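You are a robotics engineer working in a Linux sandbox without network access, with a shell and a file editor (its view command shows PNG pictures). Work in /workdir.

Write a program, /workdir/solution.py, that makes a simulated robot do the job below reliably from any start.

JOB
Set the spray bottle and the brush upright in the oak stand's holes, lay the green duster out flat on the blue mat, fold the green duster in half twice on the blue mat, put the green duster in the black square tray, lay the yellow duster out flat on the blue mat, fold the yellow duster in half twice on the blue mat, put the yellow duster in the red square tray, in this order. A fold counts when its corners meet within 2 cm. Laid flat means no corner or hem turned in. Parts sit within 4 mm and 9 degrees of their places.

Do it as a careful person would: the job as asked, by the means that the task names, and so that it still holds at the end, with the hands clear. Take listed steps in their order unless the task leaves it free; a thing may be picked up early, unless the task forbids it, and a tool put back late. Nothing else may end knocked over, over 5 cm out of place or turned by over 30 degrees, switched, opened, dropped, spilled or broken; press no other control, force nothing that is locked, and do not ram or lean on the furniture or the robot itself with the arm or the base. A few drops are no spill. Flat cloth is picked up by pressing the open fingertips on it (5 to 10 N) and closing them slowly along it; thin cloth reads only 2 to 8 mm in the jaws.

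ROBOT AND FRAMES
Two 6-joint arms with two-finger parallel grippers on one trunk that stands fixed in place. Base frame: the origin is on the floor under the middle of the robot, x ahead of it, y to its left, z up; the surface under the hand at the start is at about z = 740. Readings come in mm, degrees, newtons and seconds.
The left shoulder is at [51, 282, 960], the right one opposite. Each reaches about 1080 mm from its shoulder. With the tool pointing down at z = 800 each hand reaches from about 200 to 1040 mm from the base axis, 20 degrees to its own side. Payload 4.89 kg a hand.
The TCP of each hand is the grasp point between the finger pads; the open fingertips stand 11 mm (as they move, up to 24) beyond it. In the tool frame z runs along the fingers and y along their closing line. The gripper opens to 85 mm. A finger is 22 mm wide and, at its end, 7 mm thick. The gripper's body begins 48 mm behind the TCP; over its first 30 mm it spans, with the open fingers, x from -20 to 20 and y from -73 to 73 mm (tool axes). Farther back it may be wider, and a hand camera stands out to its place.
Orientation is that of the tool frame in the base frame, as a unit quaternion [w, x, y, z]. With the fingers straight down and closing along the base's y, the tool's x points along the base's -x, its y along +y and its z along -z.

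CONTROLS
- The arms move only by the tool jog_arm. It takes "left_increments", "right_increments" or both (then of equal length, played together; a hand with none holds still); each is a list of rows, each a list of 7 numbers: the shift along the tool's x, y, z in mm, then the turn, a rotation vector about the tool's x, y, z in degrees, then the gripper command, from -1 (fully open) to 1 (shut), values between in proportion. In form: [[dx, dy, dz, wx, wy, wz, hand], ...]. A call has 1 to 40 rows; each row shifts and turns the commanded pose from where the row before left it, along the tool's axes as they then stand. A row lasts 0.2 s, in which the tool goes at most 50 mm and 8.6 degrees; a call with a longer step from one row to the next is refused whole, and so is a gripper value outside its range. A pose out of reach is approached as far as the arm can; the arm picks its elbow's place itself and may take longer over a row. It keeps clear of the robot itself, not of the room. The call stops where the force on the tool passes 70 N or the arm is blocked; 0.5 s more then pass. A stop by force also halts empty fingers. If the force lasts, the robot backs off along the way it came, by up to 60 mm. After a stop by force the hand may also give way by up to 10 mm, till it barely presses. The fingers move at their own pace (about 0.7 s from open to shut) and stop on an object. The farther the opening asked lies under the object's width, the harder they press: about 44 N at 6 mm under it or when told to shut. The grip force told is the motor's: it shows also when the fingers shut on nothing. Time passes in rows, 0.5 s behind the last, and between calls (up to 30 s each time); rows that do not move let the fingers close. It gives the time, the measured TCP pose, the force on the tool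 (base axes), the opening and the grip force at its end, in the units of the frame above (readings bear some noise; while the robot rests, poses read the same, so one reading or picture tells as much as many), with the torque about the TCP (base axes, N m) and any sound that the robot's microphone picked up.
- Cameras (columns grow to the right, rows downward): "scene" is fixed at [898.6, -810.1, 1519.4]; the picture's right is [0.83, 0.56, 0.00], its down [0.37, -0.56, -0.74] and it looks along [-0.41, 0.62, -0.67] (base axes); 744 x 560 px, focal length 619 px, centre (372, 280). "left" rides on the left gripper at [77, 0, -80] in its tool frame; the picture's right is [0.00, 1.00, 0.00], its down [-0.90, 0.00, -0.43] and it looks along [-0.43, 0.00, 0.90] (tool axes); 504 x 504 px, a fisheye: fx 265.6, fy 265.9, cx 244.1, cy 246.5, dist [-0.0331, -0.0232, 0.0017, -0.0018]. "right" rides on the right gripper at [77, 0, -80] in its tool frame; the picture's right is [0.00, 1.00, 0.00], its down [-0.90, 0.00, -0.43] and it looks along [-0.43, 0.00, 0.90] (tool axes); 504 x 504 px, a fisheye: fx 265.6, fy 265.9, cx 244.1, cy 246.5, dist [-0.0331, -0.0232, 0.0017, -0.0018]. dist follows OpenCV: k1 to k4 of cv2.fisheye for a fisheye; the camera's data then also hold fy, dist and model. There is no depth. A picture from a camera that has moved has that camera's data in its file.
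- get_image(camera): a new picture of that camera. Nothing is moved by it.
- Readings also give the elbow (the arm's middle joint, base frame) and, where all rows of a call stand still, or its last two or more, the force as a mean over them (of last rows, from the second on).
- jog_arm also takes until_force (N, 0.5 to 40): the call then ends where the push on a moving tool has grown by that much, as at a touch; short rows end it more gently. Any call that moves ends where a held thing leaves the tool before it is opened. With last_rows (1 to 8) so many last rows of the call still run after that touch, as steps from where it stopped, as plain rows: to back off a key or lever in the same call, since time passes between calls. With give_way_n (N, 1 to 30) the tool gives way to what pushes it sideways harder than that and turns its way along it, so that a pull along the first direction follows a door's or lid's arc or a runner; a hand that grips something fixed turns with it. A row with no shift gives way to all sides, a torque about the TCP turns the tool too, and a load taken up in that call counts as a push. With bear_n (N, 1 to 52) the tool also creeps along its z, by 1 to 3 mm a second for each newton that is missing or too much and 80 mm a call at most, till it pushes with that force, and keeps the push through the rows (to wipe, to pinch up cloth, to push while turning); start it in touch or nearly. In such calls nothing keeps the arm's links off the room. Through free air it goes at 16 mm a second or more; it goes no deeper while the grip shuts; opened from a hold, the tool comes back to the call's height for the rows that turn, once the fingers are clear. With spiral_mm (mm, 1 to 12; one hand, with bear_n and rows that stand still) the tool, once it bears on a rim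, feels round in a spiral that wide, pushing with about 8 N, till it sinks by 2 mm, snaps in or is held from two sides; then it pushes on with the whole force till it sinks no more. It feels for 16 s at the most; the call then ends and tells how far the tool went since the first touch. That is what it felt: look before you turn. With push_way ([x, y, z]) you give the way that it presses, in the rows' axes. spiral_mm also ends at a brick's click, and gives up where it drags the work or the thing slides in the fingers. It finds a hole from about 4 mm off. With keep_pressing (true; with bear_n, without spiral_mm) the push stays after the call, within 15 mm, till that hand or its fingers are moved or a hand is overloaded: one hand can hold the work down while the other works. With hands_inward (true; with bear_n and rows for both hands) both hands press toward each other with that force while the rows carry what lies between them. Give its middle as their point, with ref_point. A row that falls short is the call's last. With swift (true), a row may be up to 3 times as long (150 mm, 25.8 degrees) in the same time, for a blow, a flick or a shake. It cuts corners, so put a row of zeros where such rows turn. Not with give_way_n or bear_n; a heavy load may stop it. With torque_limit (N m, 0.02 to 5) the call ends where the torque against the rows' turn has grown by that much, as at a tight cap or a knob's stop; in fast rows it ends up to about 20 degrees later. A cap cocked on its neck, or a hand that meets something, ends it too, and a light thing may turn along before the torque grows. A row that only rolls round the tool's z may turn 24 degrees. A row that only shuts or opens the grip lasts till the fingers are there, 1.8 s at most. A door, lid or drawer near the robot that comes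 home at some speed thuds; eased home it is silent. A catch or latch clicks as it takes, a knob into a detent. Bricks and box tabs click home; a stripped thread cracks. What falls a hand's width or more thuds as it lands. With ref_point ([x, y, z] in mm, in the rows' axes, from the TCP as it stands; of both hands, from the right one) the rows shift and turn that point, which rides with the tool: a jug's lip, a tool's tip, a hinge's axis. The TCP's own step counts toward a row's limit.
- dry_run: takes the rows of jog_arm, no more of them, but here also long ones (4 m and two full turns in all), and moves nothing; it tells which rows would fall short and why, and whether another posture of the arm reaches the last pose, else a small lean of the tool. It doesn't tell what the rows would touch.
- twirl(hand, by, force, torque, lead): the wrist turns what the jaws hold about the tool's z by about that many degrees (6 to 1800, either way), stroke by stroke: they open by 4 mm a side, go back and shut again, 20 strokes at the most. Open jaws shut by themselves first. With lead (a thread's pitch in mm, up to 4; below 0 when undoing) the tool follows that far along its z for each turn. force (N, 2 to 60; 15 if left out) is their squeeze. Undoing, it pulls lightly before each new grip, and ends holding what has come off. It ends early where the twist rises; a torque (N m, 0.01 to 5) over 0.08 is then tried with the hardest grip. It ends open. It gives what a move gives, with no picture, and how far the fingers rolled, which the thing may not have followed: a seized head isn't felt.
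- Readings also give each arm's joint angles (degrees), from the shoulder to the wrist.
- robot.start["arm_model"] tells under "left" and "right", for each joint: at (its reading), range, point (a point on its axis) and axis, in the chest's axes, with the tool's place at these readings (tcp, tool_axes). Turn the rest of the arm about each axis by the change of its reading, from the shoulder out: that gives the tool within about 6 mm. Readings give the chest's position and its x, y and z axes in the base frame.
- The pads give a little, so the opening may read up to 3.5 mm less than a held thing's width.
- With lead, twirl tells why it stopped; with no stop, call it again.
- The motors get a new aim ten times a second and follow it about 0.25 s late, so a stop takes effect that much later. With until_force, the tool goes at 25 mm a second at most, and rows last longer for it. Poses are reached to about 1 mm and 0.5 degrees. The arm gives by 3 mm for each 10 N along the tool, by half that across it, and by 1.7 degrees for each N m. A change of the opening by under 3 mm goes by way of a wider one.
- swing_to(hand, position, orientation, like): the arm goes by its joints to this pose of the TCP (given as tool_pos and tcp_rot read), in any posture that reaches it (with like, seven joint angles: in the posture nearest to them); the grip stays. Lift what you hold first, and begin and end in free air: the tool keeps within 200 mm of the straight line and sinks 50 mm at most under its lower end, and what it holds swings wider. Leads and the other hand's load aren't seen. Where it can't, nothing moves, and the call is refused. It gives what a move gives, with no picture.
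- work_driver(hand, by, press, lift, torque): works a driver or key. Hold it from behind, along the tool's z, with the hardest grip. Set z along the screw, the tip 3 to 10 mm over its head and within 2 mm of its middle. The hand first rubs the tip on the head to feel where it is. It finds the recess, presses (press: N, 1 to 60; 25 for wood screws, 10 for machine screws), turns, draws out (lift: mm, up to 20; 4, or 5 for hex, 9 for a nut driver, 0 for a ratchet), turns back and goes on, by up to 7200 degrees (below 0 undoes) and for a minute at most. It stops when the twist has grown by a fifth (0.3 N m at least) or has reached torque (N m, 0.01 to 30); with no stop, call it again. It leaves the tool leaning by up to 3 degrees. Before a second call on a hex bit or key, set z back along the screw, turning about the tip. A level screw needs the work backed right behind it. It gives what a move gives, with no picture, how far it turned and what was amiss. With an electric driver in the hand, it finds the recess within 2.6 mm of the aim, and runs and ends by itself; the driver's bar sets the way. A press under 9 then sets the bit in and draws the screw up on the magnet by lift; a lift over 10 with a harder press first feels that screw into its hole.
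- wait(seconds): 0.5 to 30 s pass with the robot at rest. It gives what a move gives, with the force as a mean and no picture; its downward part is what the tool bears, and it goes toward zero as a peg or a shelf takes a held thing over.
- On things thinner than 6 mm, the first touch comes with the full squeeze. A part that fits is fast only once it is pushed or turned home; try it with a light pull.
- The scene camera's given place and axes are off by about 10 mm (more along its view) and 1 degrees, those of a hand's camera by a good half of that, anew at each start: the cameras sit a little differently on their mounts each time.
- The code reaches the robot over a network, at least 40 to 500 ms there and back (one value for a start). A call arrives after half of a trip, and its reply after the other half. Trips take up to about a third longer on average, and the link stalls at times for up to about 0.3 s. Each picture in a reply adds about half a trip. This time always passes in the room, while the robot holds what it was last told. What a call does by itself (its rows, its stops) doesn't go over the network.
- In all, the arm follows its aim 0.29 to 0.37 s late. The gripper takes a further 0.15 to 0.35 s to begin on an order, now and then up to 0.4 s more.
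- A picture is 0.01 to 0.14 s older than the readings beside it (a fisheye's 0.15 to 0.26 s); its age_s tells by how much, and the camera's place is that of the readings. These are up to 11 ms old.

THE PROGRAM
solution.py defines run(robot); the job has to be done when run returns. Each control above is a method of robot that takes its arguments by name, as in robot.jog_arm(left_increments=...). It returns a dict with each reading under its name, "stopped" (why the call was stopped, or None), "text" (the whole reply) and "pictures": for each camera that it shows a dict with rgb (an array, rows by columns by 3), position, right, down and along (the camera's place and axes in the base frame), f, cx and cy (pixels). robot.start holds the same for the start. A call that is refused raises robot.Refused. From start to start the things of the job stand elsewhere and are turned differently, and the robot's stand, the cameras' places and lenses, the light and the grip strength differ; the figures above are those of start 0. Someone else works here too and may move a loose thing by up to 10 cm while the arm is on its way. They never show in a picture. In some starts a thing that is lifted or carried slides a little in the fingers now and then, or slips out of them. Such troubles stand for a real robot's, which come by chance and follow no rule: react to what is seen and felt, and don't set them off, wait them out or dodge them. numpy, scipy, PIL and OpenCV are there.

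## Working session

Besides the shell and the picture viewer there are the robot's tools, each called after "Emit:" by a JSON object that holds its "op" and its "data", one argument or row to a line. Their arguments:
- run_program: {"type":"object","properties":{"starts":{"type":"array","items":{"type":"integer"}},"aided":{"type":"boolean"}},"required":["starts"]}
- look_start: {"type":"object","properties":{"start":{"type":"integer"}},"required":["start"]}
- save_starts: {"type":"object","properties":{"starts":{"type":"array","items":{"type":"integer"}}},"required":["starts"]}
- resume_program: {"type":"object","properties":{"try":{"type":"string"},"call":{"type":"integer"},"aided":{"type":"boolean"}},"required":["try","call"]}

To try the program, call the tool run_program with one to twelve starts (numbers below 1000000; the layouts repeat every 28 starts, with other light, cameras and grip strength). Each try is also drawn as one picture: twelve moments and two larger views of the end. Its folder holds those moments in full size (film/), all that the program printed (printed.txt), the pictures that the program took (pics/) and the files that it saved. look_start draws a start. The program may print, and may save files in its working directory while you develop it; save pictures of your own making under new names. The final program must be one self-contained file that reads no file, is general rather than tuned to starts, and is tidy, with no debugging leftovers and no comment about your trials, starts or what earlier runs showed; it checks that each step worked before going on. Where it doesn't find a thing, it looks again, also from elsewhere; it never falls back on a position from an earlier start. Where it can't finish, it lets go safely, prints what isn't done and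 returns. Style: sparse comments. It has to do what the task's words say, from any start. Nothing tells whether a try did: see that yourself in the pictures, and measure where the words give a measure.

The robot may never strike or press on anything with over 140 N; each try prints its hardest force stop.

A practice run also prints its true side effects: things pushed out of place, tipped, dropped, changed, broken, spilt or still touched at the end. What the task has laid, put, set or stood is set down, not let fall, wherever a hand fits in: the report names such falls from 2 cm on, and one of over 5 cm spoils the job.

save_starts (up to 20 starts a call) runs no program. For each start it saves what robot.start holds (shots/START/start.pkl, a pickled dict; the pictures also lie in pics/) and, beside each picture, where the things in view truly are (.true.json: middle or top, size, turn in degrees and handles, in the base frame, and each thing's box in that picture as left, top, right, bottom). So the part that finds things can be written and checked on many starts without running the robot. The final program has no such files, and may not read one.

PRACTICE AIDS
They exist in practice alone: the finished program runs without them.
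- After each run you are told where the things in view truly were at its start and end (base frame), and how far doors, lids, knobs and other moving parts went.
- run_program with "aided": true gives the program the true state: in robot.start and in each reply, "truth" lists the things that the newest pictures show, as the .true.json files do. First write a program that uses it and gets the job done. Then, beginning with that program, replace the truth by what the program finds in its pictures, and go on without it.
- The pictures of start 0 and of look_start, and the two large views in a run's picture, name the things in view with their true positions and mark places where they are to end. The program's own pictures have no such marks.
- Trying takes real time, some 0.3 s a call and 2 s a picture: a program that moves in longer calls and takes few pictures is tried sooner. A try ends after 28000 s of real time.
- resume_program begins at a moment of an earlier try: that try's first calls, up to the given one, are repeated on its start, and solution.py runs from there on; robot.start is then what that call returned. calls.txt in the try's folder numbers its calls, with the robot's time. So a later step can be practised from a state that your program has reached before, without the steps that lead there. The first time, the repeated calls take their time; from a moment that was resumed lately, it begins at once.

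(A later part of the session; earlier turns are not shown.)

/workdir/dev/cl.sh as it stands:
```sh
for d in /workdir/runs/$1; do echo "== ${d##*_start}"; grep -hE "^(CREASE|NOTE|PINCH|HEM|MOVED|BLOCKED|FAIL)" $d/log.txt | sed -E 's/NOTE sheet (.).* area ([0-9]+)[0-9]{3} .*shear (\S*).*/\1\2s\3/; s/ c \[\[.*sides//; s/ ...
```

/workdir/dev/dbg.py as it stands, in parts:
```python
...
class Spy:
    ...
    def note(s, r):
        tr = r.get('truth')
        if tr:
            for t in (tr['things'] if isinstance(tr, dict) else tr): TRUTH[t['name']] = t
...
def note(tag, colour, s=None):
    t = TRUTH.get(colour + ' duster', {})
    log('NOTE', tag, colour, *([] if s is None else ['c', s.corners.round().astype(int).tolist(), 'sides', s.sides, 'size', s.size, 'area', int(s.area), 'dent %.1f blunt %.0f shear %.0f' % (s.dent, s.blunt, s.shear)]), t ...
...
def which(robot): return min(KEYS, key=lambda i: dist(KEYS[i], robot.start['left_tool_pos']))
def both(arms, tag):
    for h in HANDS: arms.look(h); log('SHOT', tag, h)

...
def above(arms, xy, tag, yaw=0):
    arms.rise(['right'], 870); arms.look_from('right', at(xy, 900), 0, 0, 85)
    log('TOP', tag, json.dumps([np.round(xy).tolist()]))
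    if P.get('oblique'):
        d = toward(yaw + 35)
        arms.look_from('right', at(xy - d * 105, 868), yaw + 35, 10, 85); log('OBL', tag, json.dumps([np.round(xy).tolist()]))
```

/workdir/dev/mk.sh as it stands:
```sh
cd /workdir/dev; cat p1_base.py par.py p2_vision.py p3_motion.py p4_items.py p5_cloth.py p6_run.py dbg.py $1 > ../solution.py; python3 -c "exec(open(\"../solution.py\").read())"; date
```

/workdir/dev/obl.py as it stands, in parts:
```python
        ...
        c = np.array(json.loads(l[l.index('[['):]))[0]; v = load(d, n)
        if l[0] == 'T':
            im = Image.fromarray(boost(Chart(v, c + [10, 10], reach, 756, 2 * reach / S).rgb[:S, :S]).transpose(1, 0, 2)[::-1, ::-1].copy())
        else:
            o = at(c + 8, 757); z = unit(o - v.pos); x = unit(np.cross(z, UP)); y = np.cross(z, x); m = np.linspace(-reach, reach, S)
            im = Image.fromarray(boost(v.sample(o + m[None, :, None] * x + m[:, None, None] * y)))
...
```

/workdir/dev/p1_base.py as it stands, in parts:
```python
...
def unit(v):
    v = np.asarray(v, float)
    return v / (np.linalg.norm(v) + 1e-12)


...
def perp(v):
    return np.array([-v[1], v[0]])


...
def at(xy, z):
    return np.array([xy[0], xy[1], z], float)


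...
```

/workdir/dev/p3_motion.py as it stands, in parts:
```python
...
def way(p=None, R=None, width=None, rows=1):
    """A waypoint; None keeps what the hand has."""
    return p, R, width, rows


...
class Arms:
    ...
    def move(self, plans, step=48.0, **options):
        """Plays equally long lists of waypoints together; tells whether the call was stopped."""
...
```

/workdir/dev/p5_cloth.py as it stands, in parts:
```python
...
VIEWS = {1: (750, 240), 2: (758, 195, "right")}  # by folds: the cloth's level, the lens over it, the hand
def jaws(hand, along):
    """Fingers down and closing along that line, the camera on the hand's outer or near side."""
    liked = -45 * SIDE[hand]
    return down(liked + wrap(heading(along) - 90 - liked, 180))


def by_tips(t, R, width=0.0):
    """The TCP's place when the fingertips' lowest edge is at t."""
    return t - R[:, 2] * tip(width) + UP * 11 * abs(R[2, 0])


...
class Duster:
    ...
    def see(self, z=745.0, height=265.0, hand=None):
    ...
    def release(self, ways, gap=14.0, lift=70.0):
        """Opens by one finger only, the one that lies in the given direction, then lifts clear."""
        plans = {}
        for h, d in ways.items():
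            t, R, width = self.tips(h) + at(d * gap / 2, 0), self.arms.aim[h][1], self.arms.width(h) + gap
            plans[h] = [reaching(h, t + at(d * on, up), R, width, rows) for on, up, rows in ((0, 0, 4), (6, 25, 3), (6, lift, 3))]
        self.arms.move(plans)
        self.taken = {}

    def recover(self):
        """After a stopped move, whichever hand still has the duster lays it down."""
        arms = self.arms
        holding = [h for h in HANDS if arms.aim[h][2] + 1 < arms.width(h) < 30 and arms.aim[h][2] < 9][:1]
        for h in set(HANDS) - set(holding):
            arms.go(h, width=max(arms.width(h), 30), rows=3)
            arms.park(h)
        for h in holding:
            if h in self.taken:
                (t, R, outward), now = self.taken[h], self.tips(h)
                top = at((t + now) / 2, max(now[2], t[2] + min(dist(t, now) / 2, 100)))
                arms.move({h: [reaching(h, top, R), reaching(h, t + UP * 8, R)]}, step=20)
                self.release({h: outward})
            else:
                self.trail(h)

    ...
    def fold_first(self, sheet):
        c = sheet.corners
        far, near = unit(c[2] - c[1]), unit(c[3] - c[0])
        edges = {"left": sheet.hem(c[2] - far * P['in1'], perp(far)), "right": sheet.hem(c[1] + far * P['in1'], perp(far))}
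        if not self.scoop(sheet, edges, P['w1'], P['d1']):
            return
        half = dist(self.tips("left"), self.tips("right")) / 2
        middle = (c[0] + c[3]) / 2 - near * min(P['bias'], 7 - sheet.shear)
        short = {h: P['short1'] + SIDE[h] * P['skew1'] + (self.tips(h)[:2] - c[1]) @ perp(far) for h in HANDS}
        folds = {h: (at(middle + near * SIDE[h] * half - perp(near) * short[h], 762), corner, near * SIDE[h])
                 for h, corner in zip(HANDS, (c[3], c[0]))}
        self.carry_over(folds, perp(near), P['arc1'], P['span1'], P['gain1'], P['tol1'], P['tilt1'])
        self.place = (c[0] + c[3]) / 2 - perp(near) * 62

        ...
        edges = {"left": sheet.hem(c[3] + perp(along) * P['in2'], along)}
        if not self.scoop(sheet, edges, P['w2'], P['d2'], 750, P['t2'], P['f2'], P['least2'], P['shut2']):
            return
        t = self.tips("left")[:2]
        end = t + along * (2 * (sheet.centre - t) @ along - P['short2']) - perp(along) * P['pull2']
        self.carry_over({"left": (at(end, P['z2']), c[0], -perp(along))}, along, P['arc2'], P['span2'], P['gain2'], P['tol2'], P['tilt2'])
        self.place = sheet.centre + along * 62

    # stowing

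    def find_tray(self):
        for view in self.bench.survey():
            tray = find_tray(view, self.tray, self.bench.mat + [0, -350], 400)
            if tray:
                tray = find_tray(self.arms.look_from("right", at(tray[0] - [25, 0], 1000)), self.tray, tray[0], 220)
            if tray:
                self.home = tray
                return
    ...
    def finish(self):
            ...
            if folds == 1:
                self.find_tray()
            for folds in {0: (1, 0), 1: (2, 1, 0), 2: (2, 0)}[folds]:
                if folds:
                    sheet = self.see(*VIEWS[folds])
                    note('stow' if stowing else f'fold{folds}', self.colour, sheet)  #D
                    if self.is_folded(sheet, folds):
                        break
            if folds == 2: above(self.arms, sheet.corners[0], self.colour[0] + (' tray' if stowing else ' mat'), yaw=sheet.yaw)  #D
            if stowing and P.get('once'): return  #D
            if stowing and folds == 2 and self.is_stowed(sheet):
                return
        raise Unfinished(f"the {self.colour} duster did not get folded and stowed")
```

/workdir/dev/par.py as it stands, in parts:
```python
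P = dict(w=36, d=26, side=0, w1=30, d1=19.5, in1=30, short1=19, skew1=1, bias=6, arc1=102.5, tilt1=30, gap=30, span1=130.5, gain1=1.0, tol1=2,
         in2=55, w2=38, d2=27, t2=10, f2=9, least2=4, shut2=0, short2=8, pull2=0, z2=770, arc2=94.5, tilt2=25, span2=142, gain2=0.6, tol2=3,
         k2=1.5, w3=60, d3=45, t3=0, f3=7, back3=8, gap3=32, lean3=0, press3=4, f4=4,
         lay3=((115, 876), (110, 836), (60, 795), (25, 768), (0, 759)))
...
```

View /workdir/v/m.png

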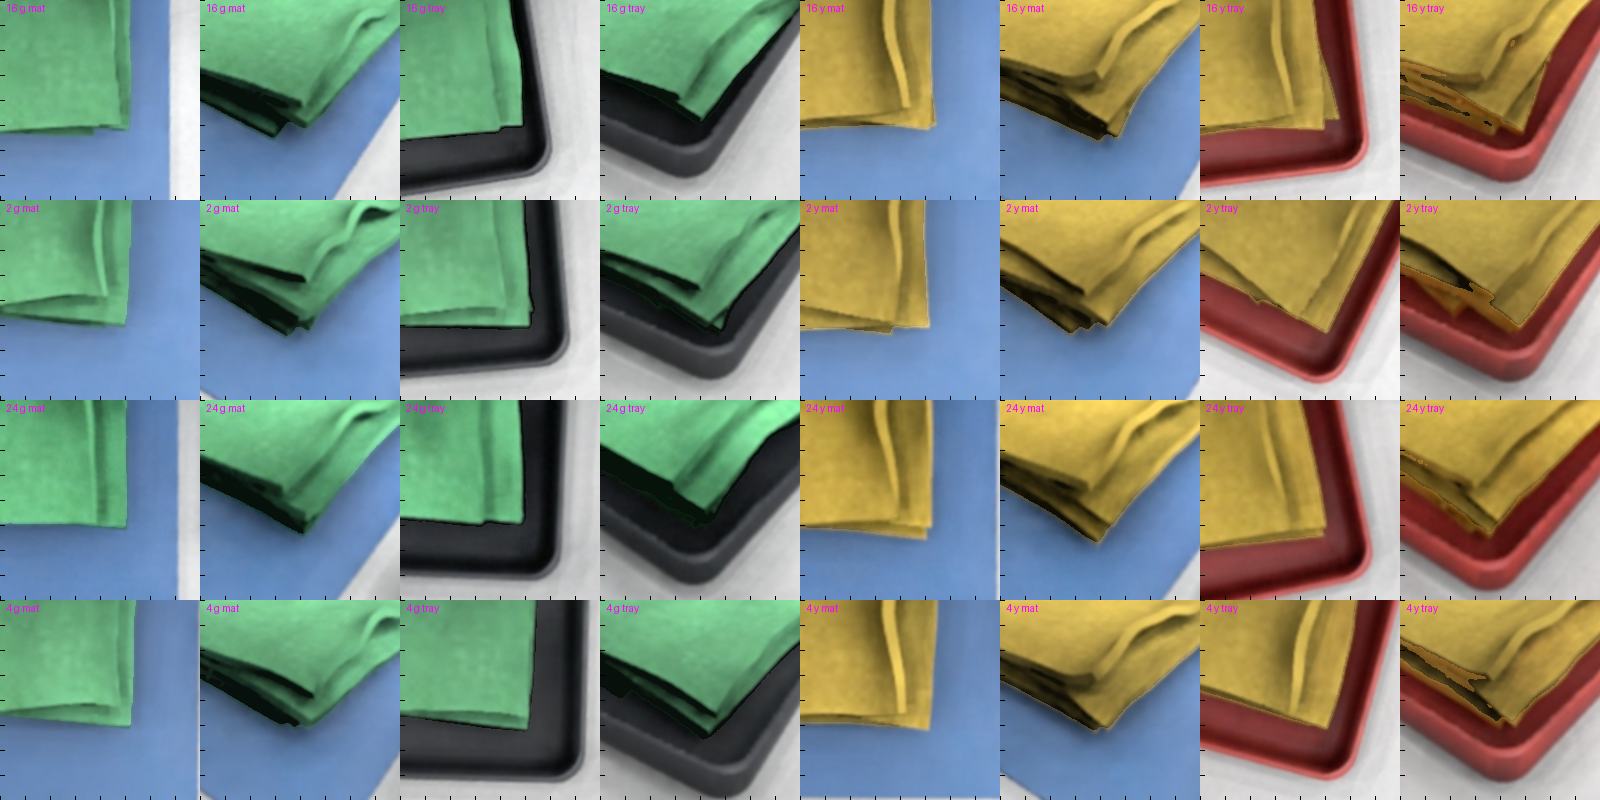

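```bash
cd /workdir/dev && python3 - <<'E'
s = open('p5_cloth.py').read()
s = s.replace("above(self.arms, sheet.corners[0], self.colour[0] + (' tray' if stowing else ' mat'), yaw=sheet.yaw)", "above(self.arms, sheet.corners[int(stowing and P['edge'] == 1)], self.colour[0] + (' tray' if stowing else ' mat'), sheet.yaw + 70 * (stowing and P['edge'] == 1))")
open('p5_cloth.py', 'w').write(s)
s = open('obl.py').read()
s = s.replace("c + [10, 10]", "c + sg * 10").replace("at(c + 8, 757)", "at(c + sg * 8, 757)").replace("        if l[0] == 'T':", "        sg = np.array([-1 if 'tray' in l and len(sys.argv) > 3 else 1, 1])\n        if l[0] == 'T':")
open('obl.py', 'w').write(s)
E
cat > m_x.py <<'E'

def setup(robot):
    P.update(skip=1, once=1, oblique=1, edge=1)
    P.update({0: dict(t3=12), 14: dict(t3=12, d3=52, w3=68), 25: dict(t3=8, d3=52, w3=68, f3=10), 26: dict(t3=16, d3=45, w3=60, f3=10)}[which(robot)])
E
sh mk.sh m_x.py
```

```text
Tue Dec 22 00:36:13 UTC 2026
```

Emit:
{"op": "run_program", "data": {
  "starts": [0,14,25,26]
}}

```text
start 0: the program ran to its end; ended at 797 s after 380 calls; force stops 0; side effects: none; picture: runs/030_start0/film.png
truly, at the start (base frame, mm): oak stand middle [600.0, -470.0, 756.0], turned 178.0 degrees; spray bottle middle [474.0, -480.0, 790.0], turned -56.0 degrees; dusting brush middle [416.0, -438.0, 780.0], turned -108.0 degrees; green duster middle [512.0, 360.0, 751.0]; blue mat top [635.0, 45.0, 742.0], turned -90.0 degrees; duster tray black top [513.0, -275.0, 744.0], turned -26.0 degrees; yellow duster middle [791.0, 385.0, 753.0]; duster tray red top [757.0, -238.0, 744.0], turned -95.0 degrees; square tray middle [513.0, -275.0, 750.0], turned -26.0 degrees; spacer frame middle [620.0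, -905.0, 754.0], turned -90.0 degrees
truly, at the end (base frame, mm): oak stand middle [600.0, -470.0, 756.0], turned 178.0 degrees; spray bottle middle [474.0, -480.0, 790.0], turned -56.0 degrees; dusting brush middle [416.0, -438.0, 780.0], turned -108.0 degrees; green duster middle [518.0, -259.0, 757.0]; blue mat top [635.0, 45.0, 742.0], turned -90.0 degrees; duster tray black top [513.0, -275.0, 744.0], turned -26.0 degrees; yellow duster middle [751.0, -228.0, 758.0]; duster tray red top [757.0, -235.0, 744.0], turned -95.0 degrees; square tray middle [513.0, -275.0, 750.0], turned -26.0 degrees

start 14: the program ran to its end; ended at 530 s after 257 calls; force stops 0; side effects: none; picture: runs/030_start14/film.png
truly, at the start (base frame, mm): oak stand middle [619.0, -449.0, 756.0], turned 133.0 degrees; spray bottle middle [473.0, -461.0, 790.0], turned -116.0 degrees; dusting brush middle [468.0, -389.0, 780.0], turned 56.0 degrees; green duster middle [513.0, 365.0, 751.0]; blue mat top [635.0, 45.0, 742.0], turned -90.0 degrees; duster tray black top [540.0, -229.0, 744.0], turned -90.0 degrees; yellow duster middle [780.0, 429.0, 753.0]; duster tray red top [760.0, -260.0, 744.0], turned -103.0 degrees; square tray middle [760.0, -260.0, 750.0], turned -103.0 degrees; square tray middle [540.0, -229.0, 750.0], turned -90.0 degrees
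truly, at the end (base frame, mm): oak stand middle [619.0, -449.0, 756.0], turned 133.0 degrees; spray bottle middle [473.0, -461.0, 790.0], turned -116.0 degrees; dusting brush middle [468.0, -389.0, 780.0], turned 56.0 degrees; green duster middle [535.0, -228.0, 757.0]; blue mat top [635.0, 45.0, 742.0], turned -90.0 degrees; duster tray black top [540.0, -227.0, 744.0], turned -90.0 degrees; yellow duster middle [757.0, -258.0, 758.0]; duster tray red top [760.0, -259.0, 744.0], turned -103.0 degrees; square tray middle [540.0, -227.0, 750.0], turned -90.0 degrees

start 25: the program ran to its end; ended at 504 s after 231 calls; force stops 0; side effects: none; picture: runs/030_start25/film.png
truly, at the start (base frame, mm): oak stand middle [715.0, -491.0, 756.0], turned -164.0 degrees; spray bottle middle [582.0, -486.0, 790.0], turned -8.0 degrees; dusting brush middle [474.0, -509.0, 780.0], turned -72.0 degrees; green duster middle [522.0, 326.0, 751.0]; blue mat top [635.0, -5.0, 742.0], turned -90.0 degrees; duster tray black top [512.0, -329.0, 744.0], turned -87.0 degrees; yellow duster middle [815.0, 326.0, 753.0]; duster tray red top [771.0, -291.0, 744.0], turned -94.0 degrees; square tray middle [512.0, -329.0, 750.0], turned -87.0 degrees; square tray middle [771.0, -291.0, 750.0], turned -94.0 degrees
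truly, at the end (base frame, mm): oak stand middle [715.0, -491.0, 756.0], turned -164.0 degrees; spray bottle middle [582.0, -486.0, 790.0], turned -8.0 degrees; dusting brush middle [474.0, -509.0, 780.0], turned -72.0 degrees; green duster middle [508.0, -327.0, 758.0]; blue mat top [635.0, -5.0, 742.0], turned -90.0 degrees; duster tray black top [512.0, -328.0, 744.0], turned -87.0 degrees; yellow duster middle [765.0, -292.0, 758.0]; duster tray red top [772.0, -289.0, 744.0], turned -94.0 degrees; square tray middle [512.0, -328.0, 750.0], turned -87.0 degrees

start 26: the program ran to its end; ended at 554 s after 242 calls; force stops 0; side effects: none; picture: runs/030_start26/film.png
truly, at the start (base frame, mm): oak stand middle [693.0, -479.0, 756.0], turned 150.0 degrees; spray bottle middle [560.0, -475.0, 790.0], turned 148.0 degrees; dusting brush middle [489.0, -440.0, 780.0], turned -84.0 degrees; green duster middle [581.0, 341.0, 751.0]; blue mat top [685.0, -5.0, 742.0], turned -90.0 degrees; duster tray black top [551.0, -283.0, 744.0], turned -91.0 degrees; yellow duster middle [833.0, 329.0, 753.0]; duster tray red top [805.0, -279.0, 744.0], turned -91.0 degrees; square tray middle [551.0, -283.0, 750.0], turned -91.0 degrees; square tray middle [805.0, -279.0, 750.0], turned -91.0 degrees
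truly, at the end (base frame, mm): oak stand middle [693.0, -479.0, 756.0], turned 150.0 degrees; spray bottle middle [560.0, -475.0, 790.0], turned 148.0 degrees; dusting brush middle [489.0, -440.0, 780.0], turned -84.0 degrees; green duster middle [544.0, -278.0, 758.0]; blue mat top [685.0, -5.0, 742.0], turned -90.0 degrees; duster tray black top [551.0, -282.0, 744.0], turned -91.0 degrees; yellow duster middle [802.0, -277.0, 759.0]; duster tray red top [805.0, -277.0, 744.0], turned -91.0 degrees; square tray middle [551.0, -282.0, 750.0], turned -91.0 degrees
```

```bash
cd /workdir/dev; sh cl.sh '030*'; python3 obl.py '030*' 8 far
```

```text
== 0
g49s-3|p[5.2,5.1]|g66s-2|p[3.1,3.4]|e0.0 [-7 -9] [0.2 -1.5]|fold1 [127 270 130 255] A333 |p[5.9]|e0.0 [-5] [3.9]|e2.3 [-4] [0.3]|fold2 [128 134 133 132] A173 |p[12.0] stow [138 128 144 132] A183 
y46s-9|MOVED|y46s-9|p[3.8,5.9]|y35s75|p[0.0]|y35s-22|MOVED|y35s-29|p[3.3]|y31s162|p[6.9]|y30s-107|p[4.6]|y30s-96|p[0.0]|y30s-106|p[2.6]|y32s48|p[2.7]|y27s-26|p[3.0]|y29s-5|p[5.9]|y24s-79|p[5.0]|y44s49|p[5.0,6.8]|y65s-6|p[3.8,2.3]|e0.0 [-5 -4] [2.5 -0.6]|fold1 [128 270 129 254] A333 |p[5.7]|e0.0 [-3] [4.1]|e2.5 [-2] [0.2]|fold2 [130 134 133 131] A174 |p[11.9] stow [128 126 134 132] A172 
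== 14
g49s-2|p[4.8,4.4]|g66s-2|p[2.9,5.1]|e0.0 [-5 -5] [-0.5 -2.5]|fold1 [125 268 129 257] A330 |p[8.6]|e0.0 [-1] [0.9]|fold2 [129 137 131 131] A174 |p[11.6] stow [138 126 139 134] A180 
y45s-12|MOVED|y46s-12|p[4.0,4.1]|y54s15|p[4.0,7.2]|y65s5|p[6.5,8.6]|y66s-5|p[5.1,2.1]|fold1 [245 249 248 253] A631 |y65s-4|p[5.8,2.2]|e0.0 [1 0] [0.4 -2.1]|fold1 [127 268 128 258] A331 |p[8.9]|e0.0 [-2] [4.7]|e2.8 [-2] [-3.1]|fold2 [129 131 133 131] A173 |p[12.7] stow [135 127 131 133] A178 
== 25
g48s-2|p[3.9,6.2]|g66s-2|p[4.2,4.5]|e0.0 [-8 -6] [4.4 -3.4]|fold1 [124 266 129 256] A329 |p[7.7]|e0.0 [-3] [4.1]|e2.4 [-3] [-2.9]|fold2 [132 129 131 132] A170 |p[11.7] stow [140 128 137 133] A179 
y45s-12|MOVED|y45s-10|p[3.9,5.5]|y64s-5|p[6.8,5.0]|e0.0 [-6 -6] [10.9 16.3]|fold1 [245 246 245 251] A624 |y64s-6|p[5.0,3.0]|e0.0 [2 2] [0.9 5.8]|e3.3 [2 2] [0.9 3.7]|fold1 [125 269 126 256] A325 |p[7.3]|e0.0 [-5] [1.6]|fold2 [129 132 134 128] A171 |p[12.4] stow [126 126 138 132] A172 
== 26
g49s-2|p[5.7,6.1]|g65s-3|p[3.5,4.4]|e0.0 [-5 -2] [3.5 -3.3]|fold1 [125 267 129 257] A331 |p[5.8]|e0.0 [-2] [3.9]|e2.3 [-2] [-2.1]|fold2 [130 132 132 132] A171 |p[11.6] stow [130 130 140 133] A178 
y45s-9|MOVED|y45s-10|p[5.9,5.0]|y55s5|p[5.9,3.2]|y66s5|p[2.9,6.5]|y65s-4|p[4.3,4.2]|e0.0 [-2 -3] [3.1 8.7]|e5.9 [-2 -2] [0.3 1.3]|fold1 [120 267 123 253] A325 |p[7.6]|e0.0 [0] [6.2]|e3.7 [3] [0.1]|fold2 [130 132 129 126] A171 |p[11.2] stow [117 128 136 131] A173 
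```

View /workdir/v/m.png

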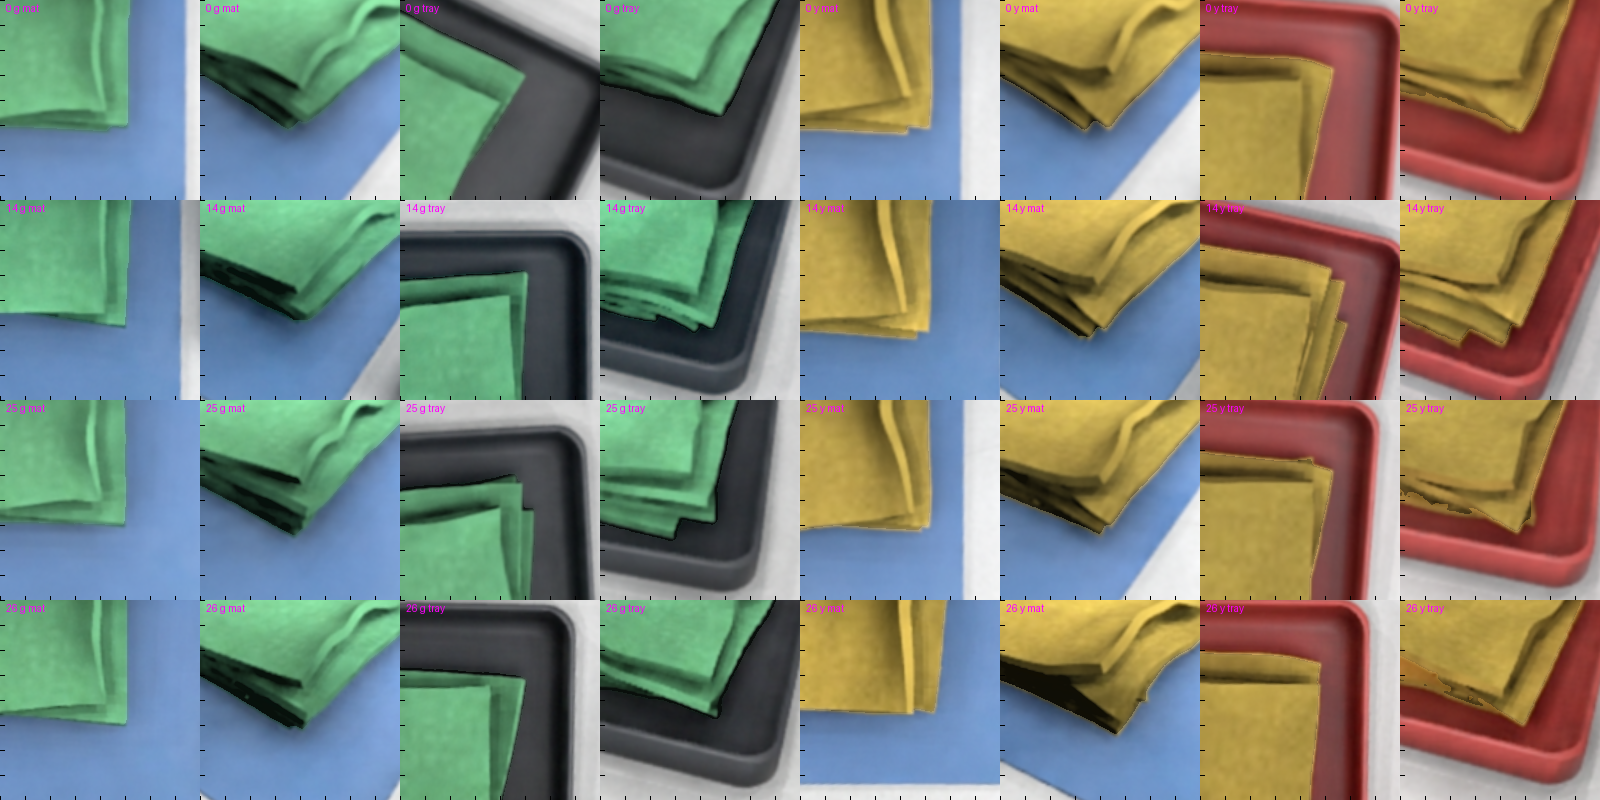

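```bash
cd /workdir/dev && python3 - <<'E'
s = open('p5_cloth.py').read()
s = s.replace("min(P['bias'], 7 - sheet.shear)", "min(P['bias'], P['bias'] + 1 - sheet.shear)")
s = s.replace("    # stowing\n", '''    def smooth(self, sheet):
        """Strokes the wave that the pinch leaves in the top hem out toward the corners."""
        c = sheet.corners
        along = unit(c[0] - c[1])
        start, end = (c[0] - along * a - perp(along) * b for a, b in P['stroke'])
        R, z = jaws("right", perp(along)), P['zs']
        self.arms.move({"right": [way(by_tips(at(start, 810), R), R, 0), way(rows=2)]})
        self.arms.move({"right": [way(by_tips(at(p, h), R), rows=n) for p, h, n in ((start, z, 5), (end, z, 8), (end, 810, 4))]})

    # stowing
''')
s = s.replace('''            if stowing and P.get('once')''', '''            if folds == 2 and not stowing and P.get('zs'):  #D
                self.smooth(sheet); above(self.arms, sheet.corners[0], f"smooth {P['zs']}", sheet.yaw)  #D
                sheet = self.see(*VIEWS[2]); note('smooth', self.colour, sheet)  #D
            if stowing and P.get('once')''')
s = s.replace('''        arms = self.arms

        def reached''', '''        arms = self.arms

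        def reached''')
s = s.replace('''        arms.move(plans)
        self.taken = {}

    def fold_first''', '''        arms.move(plans)
        if len(folds) == 2: both(arms, 'out2')  #D
        self.taken = {}

    def fold_first''')
open('p5_cloth.py', 'w').write(s)
E
cat > m_x.py <<'E'

def setup(robot):
    P.update(skip=1, once=1, oblique=1, edge=1, t3=12, f3=8, stroke=((70, 18), (15, 16)))
    P.update({5: dict(zs=764), 8: dict(zs=761, bias=9), 17: dict(zs=758, stroke=((48, 16), (46, 15)), bias=9), 18: dict(zs=762, stroke=((50, 35), (35, 8)), edge=1)}[which(robot)])
E
sh mk.sh m_x.py; python3 sheets.py '030_start0' 'NOTE sheet' 230 748 7 190
```

```text
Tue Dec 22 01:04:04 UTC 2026
```

View /workdir/v/m.png

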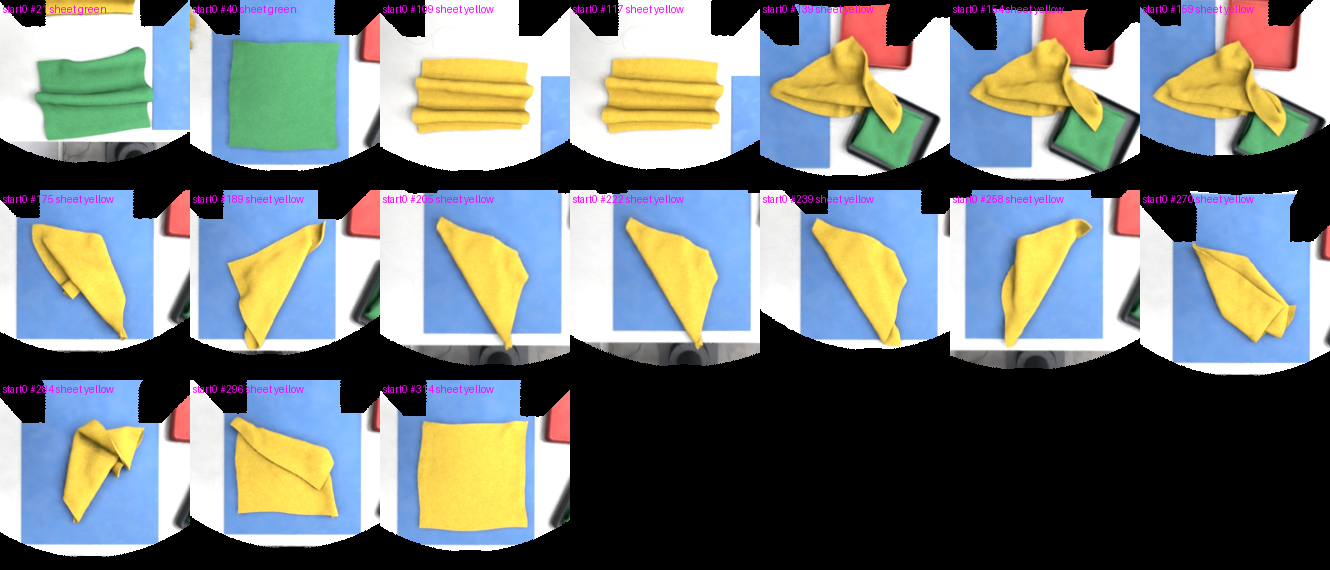

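Emit:
{"op": "run_program", "data": {
  "starts": [5,8,17,18]
}}

```text
start 5: the program ran to its end; ended at 515 s after 267 calls; force stops 0; side effects: none; picture: runs/031_start5/film.png
truly, at the start (base frame, mm): oak stand middle [559.0, -497.0, 756.0], turned 85.0 degrees; spray bottle middle [799.0, -458.0, 790.0], turned 27.0 degrees; dusting brush middle [659.0, -470.0, 780.0], turned -172.0 degrees; green duster middle [558.0, 307.0, 751.0]; blue mat top [685.0, -5.0, 742.0], turned -90.0 degrees; duster tray black top [565.0, -316.0, 744.0], turned -98.0 degrees; yellow duster middle [822.0, 361.0, 753.0]; duster tray red top [780.0, -290.0, 744.0], turned -92.0 degrees; square tray middle [565.0, -316.0, 750.0], turned -98.0 degrees; square tray middle [780.0, -290.0, 750.0], turned -92.0 degrees
truly, at the end (base frame, mm): oak stand middle [559.0, -497.0, 756.0], turned 85.0 degrees; spray bottle middle [799.0, -458.0, 790.0], turned 27.0 degrees; dusting brush middle [659.0, -470.0, 780.0], turned -172.0 degrees; green duster middle [559.0, -313.0, 757.0]; blue mat top [685.0, -5.0, 742.0], turned -90.0 degrees; duster tray black top [565.0, -314.0, 744.0], turned -98.0 degrees; yellow duster middle [772.0, -289.0, 758.0]; duster tray red top [780.0, -290.0, 744.0], turned -92.0 degrees; square tray middle [565.0, -314.0, 750.0], turned -98.0 degrees

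start 8: the program ran to its end; ended at 592 s after 288 calls; force stops 0; side effects: none; picture: runs/031_start8/film.png
truly, at the start (base frame, mm): oak stand middle [759.0, -470.0, 756.0], turned -37.0 degrees; spray bottle middle [498.0, -432.0, 790.0], turned -48.0 degrees; dusting brush middle [575.0, -466.0, 780.0], turned -79.0 degrees; green duster middle [562.0, 382.0, 751.0]; blue mat top [685.0, 45.0, 742.0], turned -90.0 degrees; duster tray black top [561.0, -276.0, 744.0], turned -94.0 degrees; yellow duster middle [854.0, 414.0, 753.0]; duster tray red top [778.0, -283.0, 744.0], turned -74.0 degrees; square tray middle [561.0, -276.0, 750.0], turned -94.0 degrees; square tray middle [778.0, -283.0, 750.0], turned -74.0 degrees
truly, at the end (base frame, mm): oak stand middle [759.0, -470.0, 756.0], turned -37.0 degrees; spray bottle middle [498.0, -432.0, 790.0], turned -48.0 degrees; dusting brush middle [575.0, -466.0, 780.0], turned -79.0 degrees; green duster middle [557.0, -274.0, 757.0]; blue mat top [685.0, 45.0, 742.0], turned -90.0 degrees; duster tray black top [561.0, -276.0, 744.0], turned -94.0 degrees; yellow duster middle [768.0, -284.0, 757.0]; duster tray red top [778.0, -283.0, 744.0], turned -74.0 degrees; square tray middle [561.0, -276.0, 750.0], turned -94.0 degrees

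start 17: the program ran to its end; ended at 466 s after 220 calls; force stops 0; side effects: none; picture: runs/031_start17/film.png
truly, at the start (base frame, mm): oak stand middle [716.0, -435.0, 756.0], turned 93.0 degrees; spray bottle middle [530.0, -473.0, 790.0], turned -49.0 degrees; dusting brush middle [637.0, -410.0, 780.0], turned 148.0 degrees; green duster middle [569.0, 412.0, 751.0]; blue mat top [685.0, 45.0, 742.0], turned -90.0 degrees; duster tray black top [573.0, -245.0, 744.0], turned -81.0 degrees; yellow duster middle [836.0, 399.0, 753.0]; duster tray red top [780.0, -235.0, 744.0], turned -90.0 degrees; square tray middle [573.0, -245.0, 750.0], turned -81.0 degrees; square tray middle [780.0, -235.0, 750.0], turned -90.0 degrees
truly, at the end (base frame, mm): oak stand middle [716.0, -435.0, 756.0], turned 93.0 degrees; spray bottle middle [530.0, -473.0, 790.0], turned -49.0 degrees; dusting brush middle [637.0, -410.0, 780.0], turned 148.0 degrees; green duster middle [569.0, -243.0, 757.0]; blue mat top [685.0, 45.0, 742.0], turned -90.0 degrees; duster tray black top [573.0, -243.0, 744.0], turned -81.0 degrees; yellow duster middle [773.0, -231.0, 761.0]; duster tray red top [780.0, -235.0, 744.0], turned -90.0 degrees; square tray middle [573.0, -243.0, 750.0], turned -81.0 degrees

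start 18: the program ran to its end; ended at 447 s after 231 calls; force stops 0; side effects: none; picture: runs/031_start18/film.png
truly, at the start (base frame, mm): oak stand middle [787.0, -473.0, 756.0], turned -63.0 degrees; spray bottle middle [691.0, -479.0, 790.0], turned 17.0 degrees; dusting brush middle [613.0, -461.0, 780.0], turned 123.0 degrees; green duster middle [525.0, 322.0, 751.0]; blue mat top [635.0, -5.0, 742.0], turned -90.0 degrees; duster tray black top [528.0, -282.0, 744.0], turned -86.0 degrees; yellow duster middle [803.0, 366.0, 753.0]; duster tray red top [723.0, -285.0, 744.0], turned -91.0 degrees
truly, at the end (base frame, mm): oak stand middle [787.0, -473.0, 756.0], turned -63.0 degrees; spray bottle middle [691.0, -479.0, 790.0], turned 17.0 degrees; dusting brush middle [613.0, -461.0, 780.0], turned 123.0 degrees; green duster middle [527.0, -278.0, 758.0]; blue mat top [635.0, -5.0, 742.0], turned -90.0 degrees; duster tray black top [528.0, -282.0, 744.0], turned -86.0 degrees; yellow duster middle [711.0, -283.0, 760.0]; duster tray red top [723.0, -285.0, 744.0], turned -91.0 degrees; square tray middle [528.0, -282.0, 750.0], turned -86.0 degrees
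```

```bash
cd /workdir/dev; sh cl.sh '031*'; echo; grep -A22 "^PINCH \[3.8, 5.9" ../runs/030_start0/log.txt | head -9 | cut -c1-260; python3 obl.py '031*' 6 far; python3 - <<'E'
from PIL import Image
im=Image.open('/workdir/v/m.png'); print(im.size)
E
```

```text
== 17
g49s-3|p[3.8,4.2]|g66s-2|p[2.3,2.4]|e0.0 [-4 -4] [4.5 -1.6]|fold1 [120 264 129 257] A331 |p[7.5]|e0.0 [2] [-0.7]|fold2 [125 138 127 134] A172 |smooth [126 136 128 135] A173 |p[12.5] stow [138 124 140 131] A183 
y45s-9|p[4.1]|y62s-1|p[2.7,6.6]|y65s-5|p[5.5,2.4]|e0.0 [1 -1] [2.5 12.1]|e7.3 [1 0] [-1.5 3.4]|fold1 [121 267 125 250] A329 |p[8.2]|e0.0 [0] [-0.1]|fold2 [131 126 133 119] A169 |smooth [126 126 133 125] A169 |p[12.0] stow [120 129 133 134] A174 
== 18
g49s-3|p[5.7,5.6]|g65s-3|p[3.8,2.8]|e0.0 [-8 -2] [10.4 11.6]|e11.0 [-7 -2] [-0.6 6.6]|e13.0 [-7 -3] [-0.5 5.5]|fold1 [127 269 124 252] A327 |p[5.8]|e0.0 [-1] [8]|e4.8 [-1] [-1.9]|fold2 [126 132 131 134] A174 |smooth [126 137 131 134] A174 |p[11.4] stow [132 137 133 135] A183 
y45s-9|p[4.0]|y62s-2|p[2.9,2.9]|y65s-5|p[4.8,3.3]|e0.0 [-3 -2] [3.5 9.5]|e6.5 [-3 -2] [0 3]|fold1 [123 269 126 257] A326 |p[6.0]|e0.0 [-5] [4.5]|e2.7 [-3] [1.5]|fold2 [125 134 130 133] A174 |smooth [126 138 130 133] A176 |p[8.9] stow [135 122 124 135] A178 
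== 5
g48s-3|p[4.0,4.1]|g65s-2|p[4.5,5.8]|e0.0 [-6 -7] [2.5 1.5]|e2.0 [-7 -5] [0.5 -2.5]|fold1 [124 265 124 253] A331 |p[7.9]|e0.0 [5] [7.9]|e4.8 [5] [6.2]|e7.2 [5] [-0.1]|fold2 [127 131 130 130] A172 |smooth [125 130 130 128] A172 |p[12.4] stow [130 136 137 134] A183 
y45s-10|MOVED|y45s-10|p[6.2,5.9]|y54s5|p[4.2,7.7]|y65s5|p[2.7,7.7]|y65s-6|p[3.4,2.4]|e0.0 [-3 -2] [3.5 2.3]|e2.9 [-3 0] [1.5 0.3]|fold1 [125 268 126 255] A326 |p[8.8]|e0.0 [-1] [2]|fold2 [128 133 132 131] A173 |smooth [126 134 133 133] A175 |p[9.5] stow [139 123 132 133] A180 
== 8
g48s-3|p[5.1,5.5]|g66s-2|p[3.6,3.4]|e0.0 [-10 -2] [5.5 -0.5]|e2.5 [-8 -2] [1.5 -4.5]|fold1 [119 269 120 268] A334 |p[7.0]|e0.0 [1] [-3.7]|e-2.2 [6] [-5]|e-4.2 [10] [-6]|e-6.0 [18] [-13]|e-9.1 [28] [-14]|fold2 [115 256 124 246] A303 |fold1 [118 265 129 258] A329 |p[6.3]|e0.0 [0] [-9.1]|e-5.5 [-1] [-3.1]|fold2 [127 138 127 133] A172 |smooth [123 137 128 135] A173 |p[12.8] stow [140 123 139 132] A183 
y45s-8|p[3.9]|y61s0|p[3.0,3.1]|y65s-4|p[5.8,4.4]|e0.0 [-2 0] [11 -inf]|fold1 [245 245 247 250] A625 |y65s-2|p[3.0,4.1]|e0.0 [2 -1] [2.5 0.4]|fold1 [123 270 129 254] A326 |p[5.9]|e0.0 [-1] [2.6]|fold2 [127 136 129 129] A171 |smooth [123 137 129 132] A172 |p[10.0] stow [129 123 131 131] A172 

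PINCH [3.8, 5.9]
#128 t=241.7 spread:987<lay_flat:1041<finish:1186  | l [733.5, 490.8, 805.2] F[-0.6, -1.0, -0.3] w3.8 | r [740.6, 289.1, 804.2] F[0.6, 0.1, 0.2] w3.6  
#129 t=249.1 spread:989<lay_flat:1041<finish:1186  | l [396.1, 130.9, 1010.4] F[-0.2, -0.6, 0.4] w3.8 | r [395.4, -65.3, 1011.6] F[-0.1, 1.0, -0.1] w3.6  
#130 t=255.8 spread:991<lay_flat:1041<finish:1186  | l [695.0, 130.3, 777.8] F[0.3, -0.6, 1.2] w3.8 | r [694.3, -63.9, 776.9] F[-0.6, 0.8, 3.1] w3.5  
#131 t=258.6 release:932<spread:993<lay_flat:1041<finish:1186  | l [707.6, 130.4, 846.1] F[-0.5, -0.6, 0.7] w17.8 | r [706.2, -64.2, 843.7] F[0.0, -0.3, 0.1] w17.6  
#132 t=259.5 rise:519<park:523<see:883<lay_flat:1027  | r [706.0, -64.1, 888.3] F[0.4, -0.5, 0.6] w17.6  
#133 t=262.7 park:525<see:883<lay_flat:1027<finish:1186  | r [399.0, -520.5, 996.7] F[0.2, -0.6, 0.5] w85.3  
#134 t=263.6 rise:519<see:884<lay_flat:1027<finish:1186  | l [708.3, 131.4, 859.1] F[-0.1, -0.7, -0.4] w17.8  
#135 t=267.0 look_from:513<see:885<lay_flat:1027<finish:1186  | l [638.8, 32.8, 930.0] F[-0.6, -0.2, 0.4] w85.3  
(1200, 1600)
```

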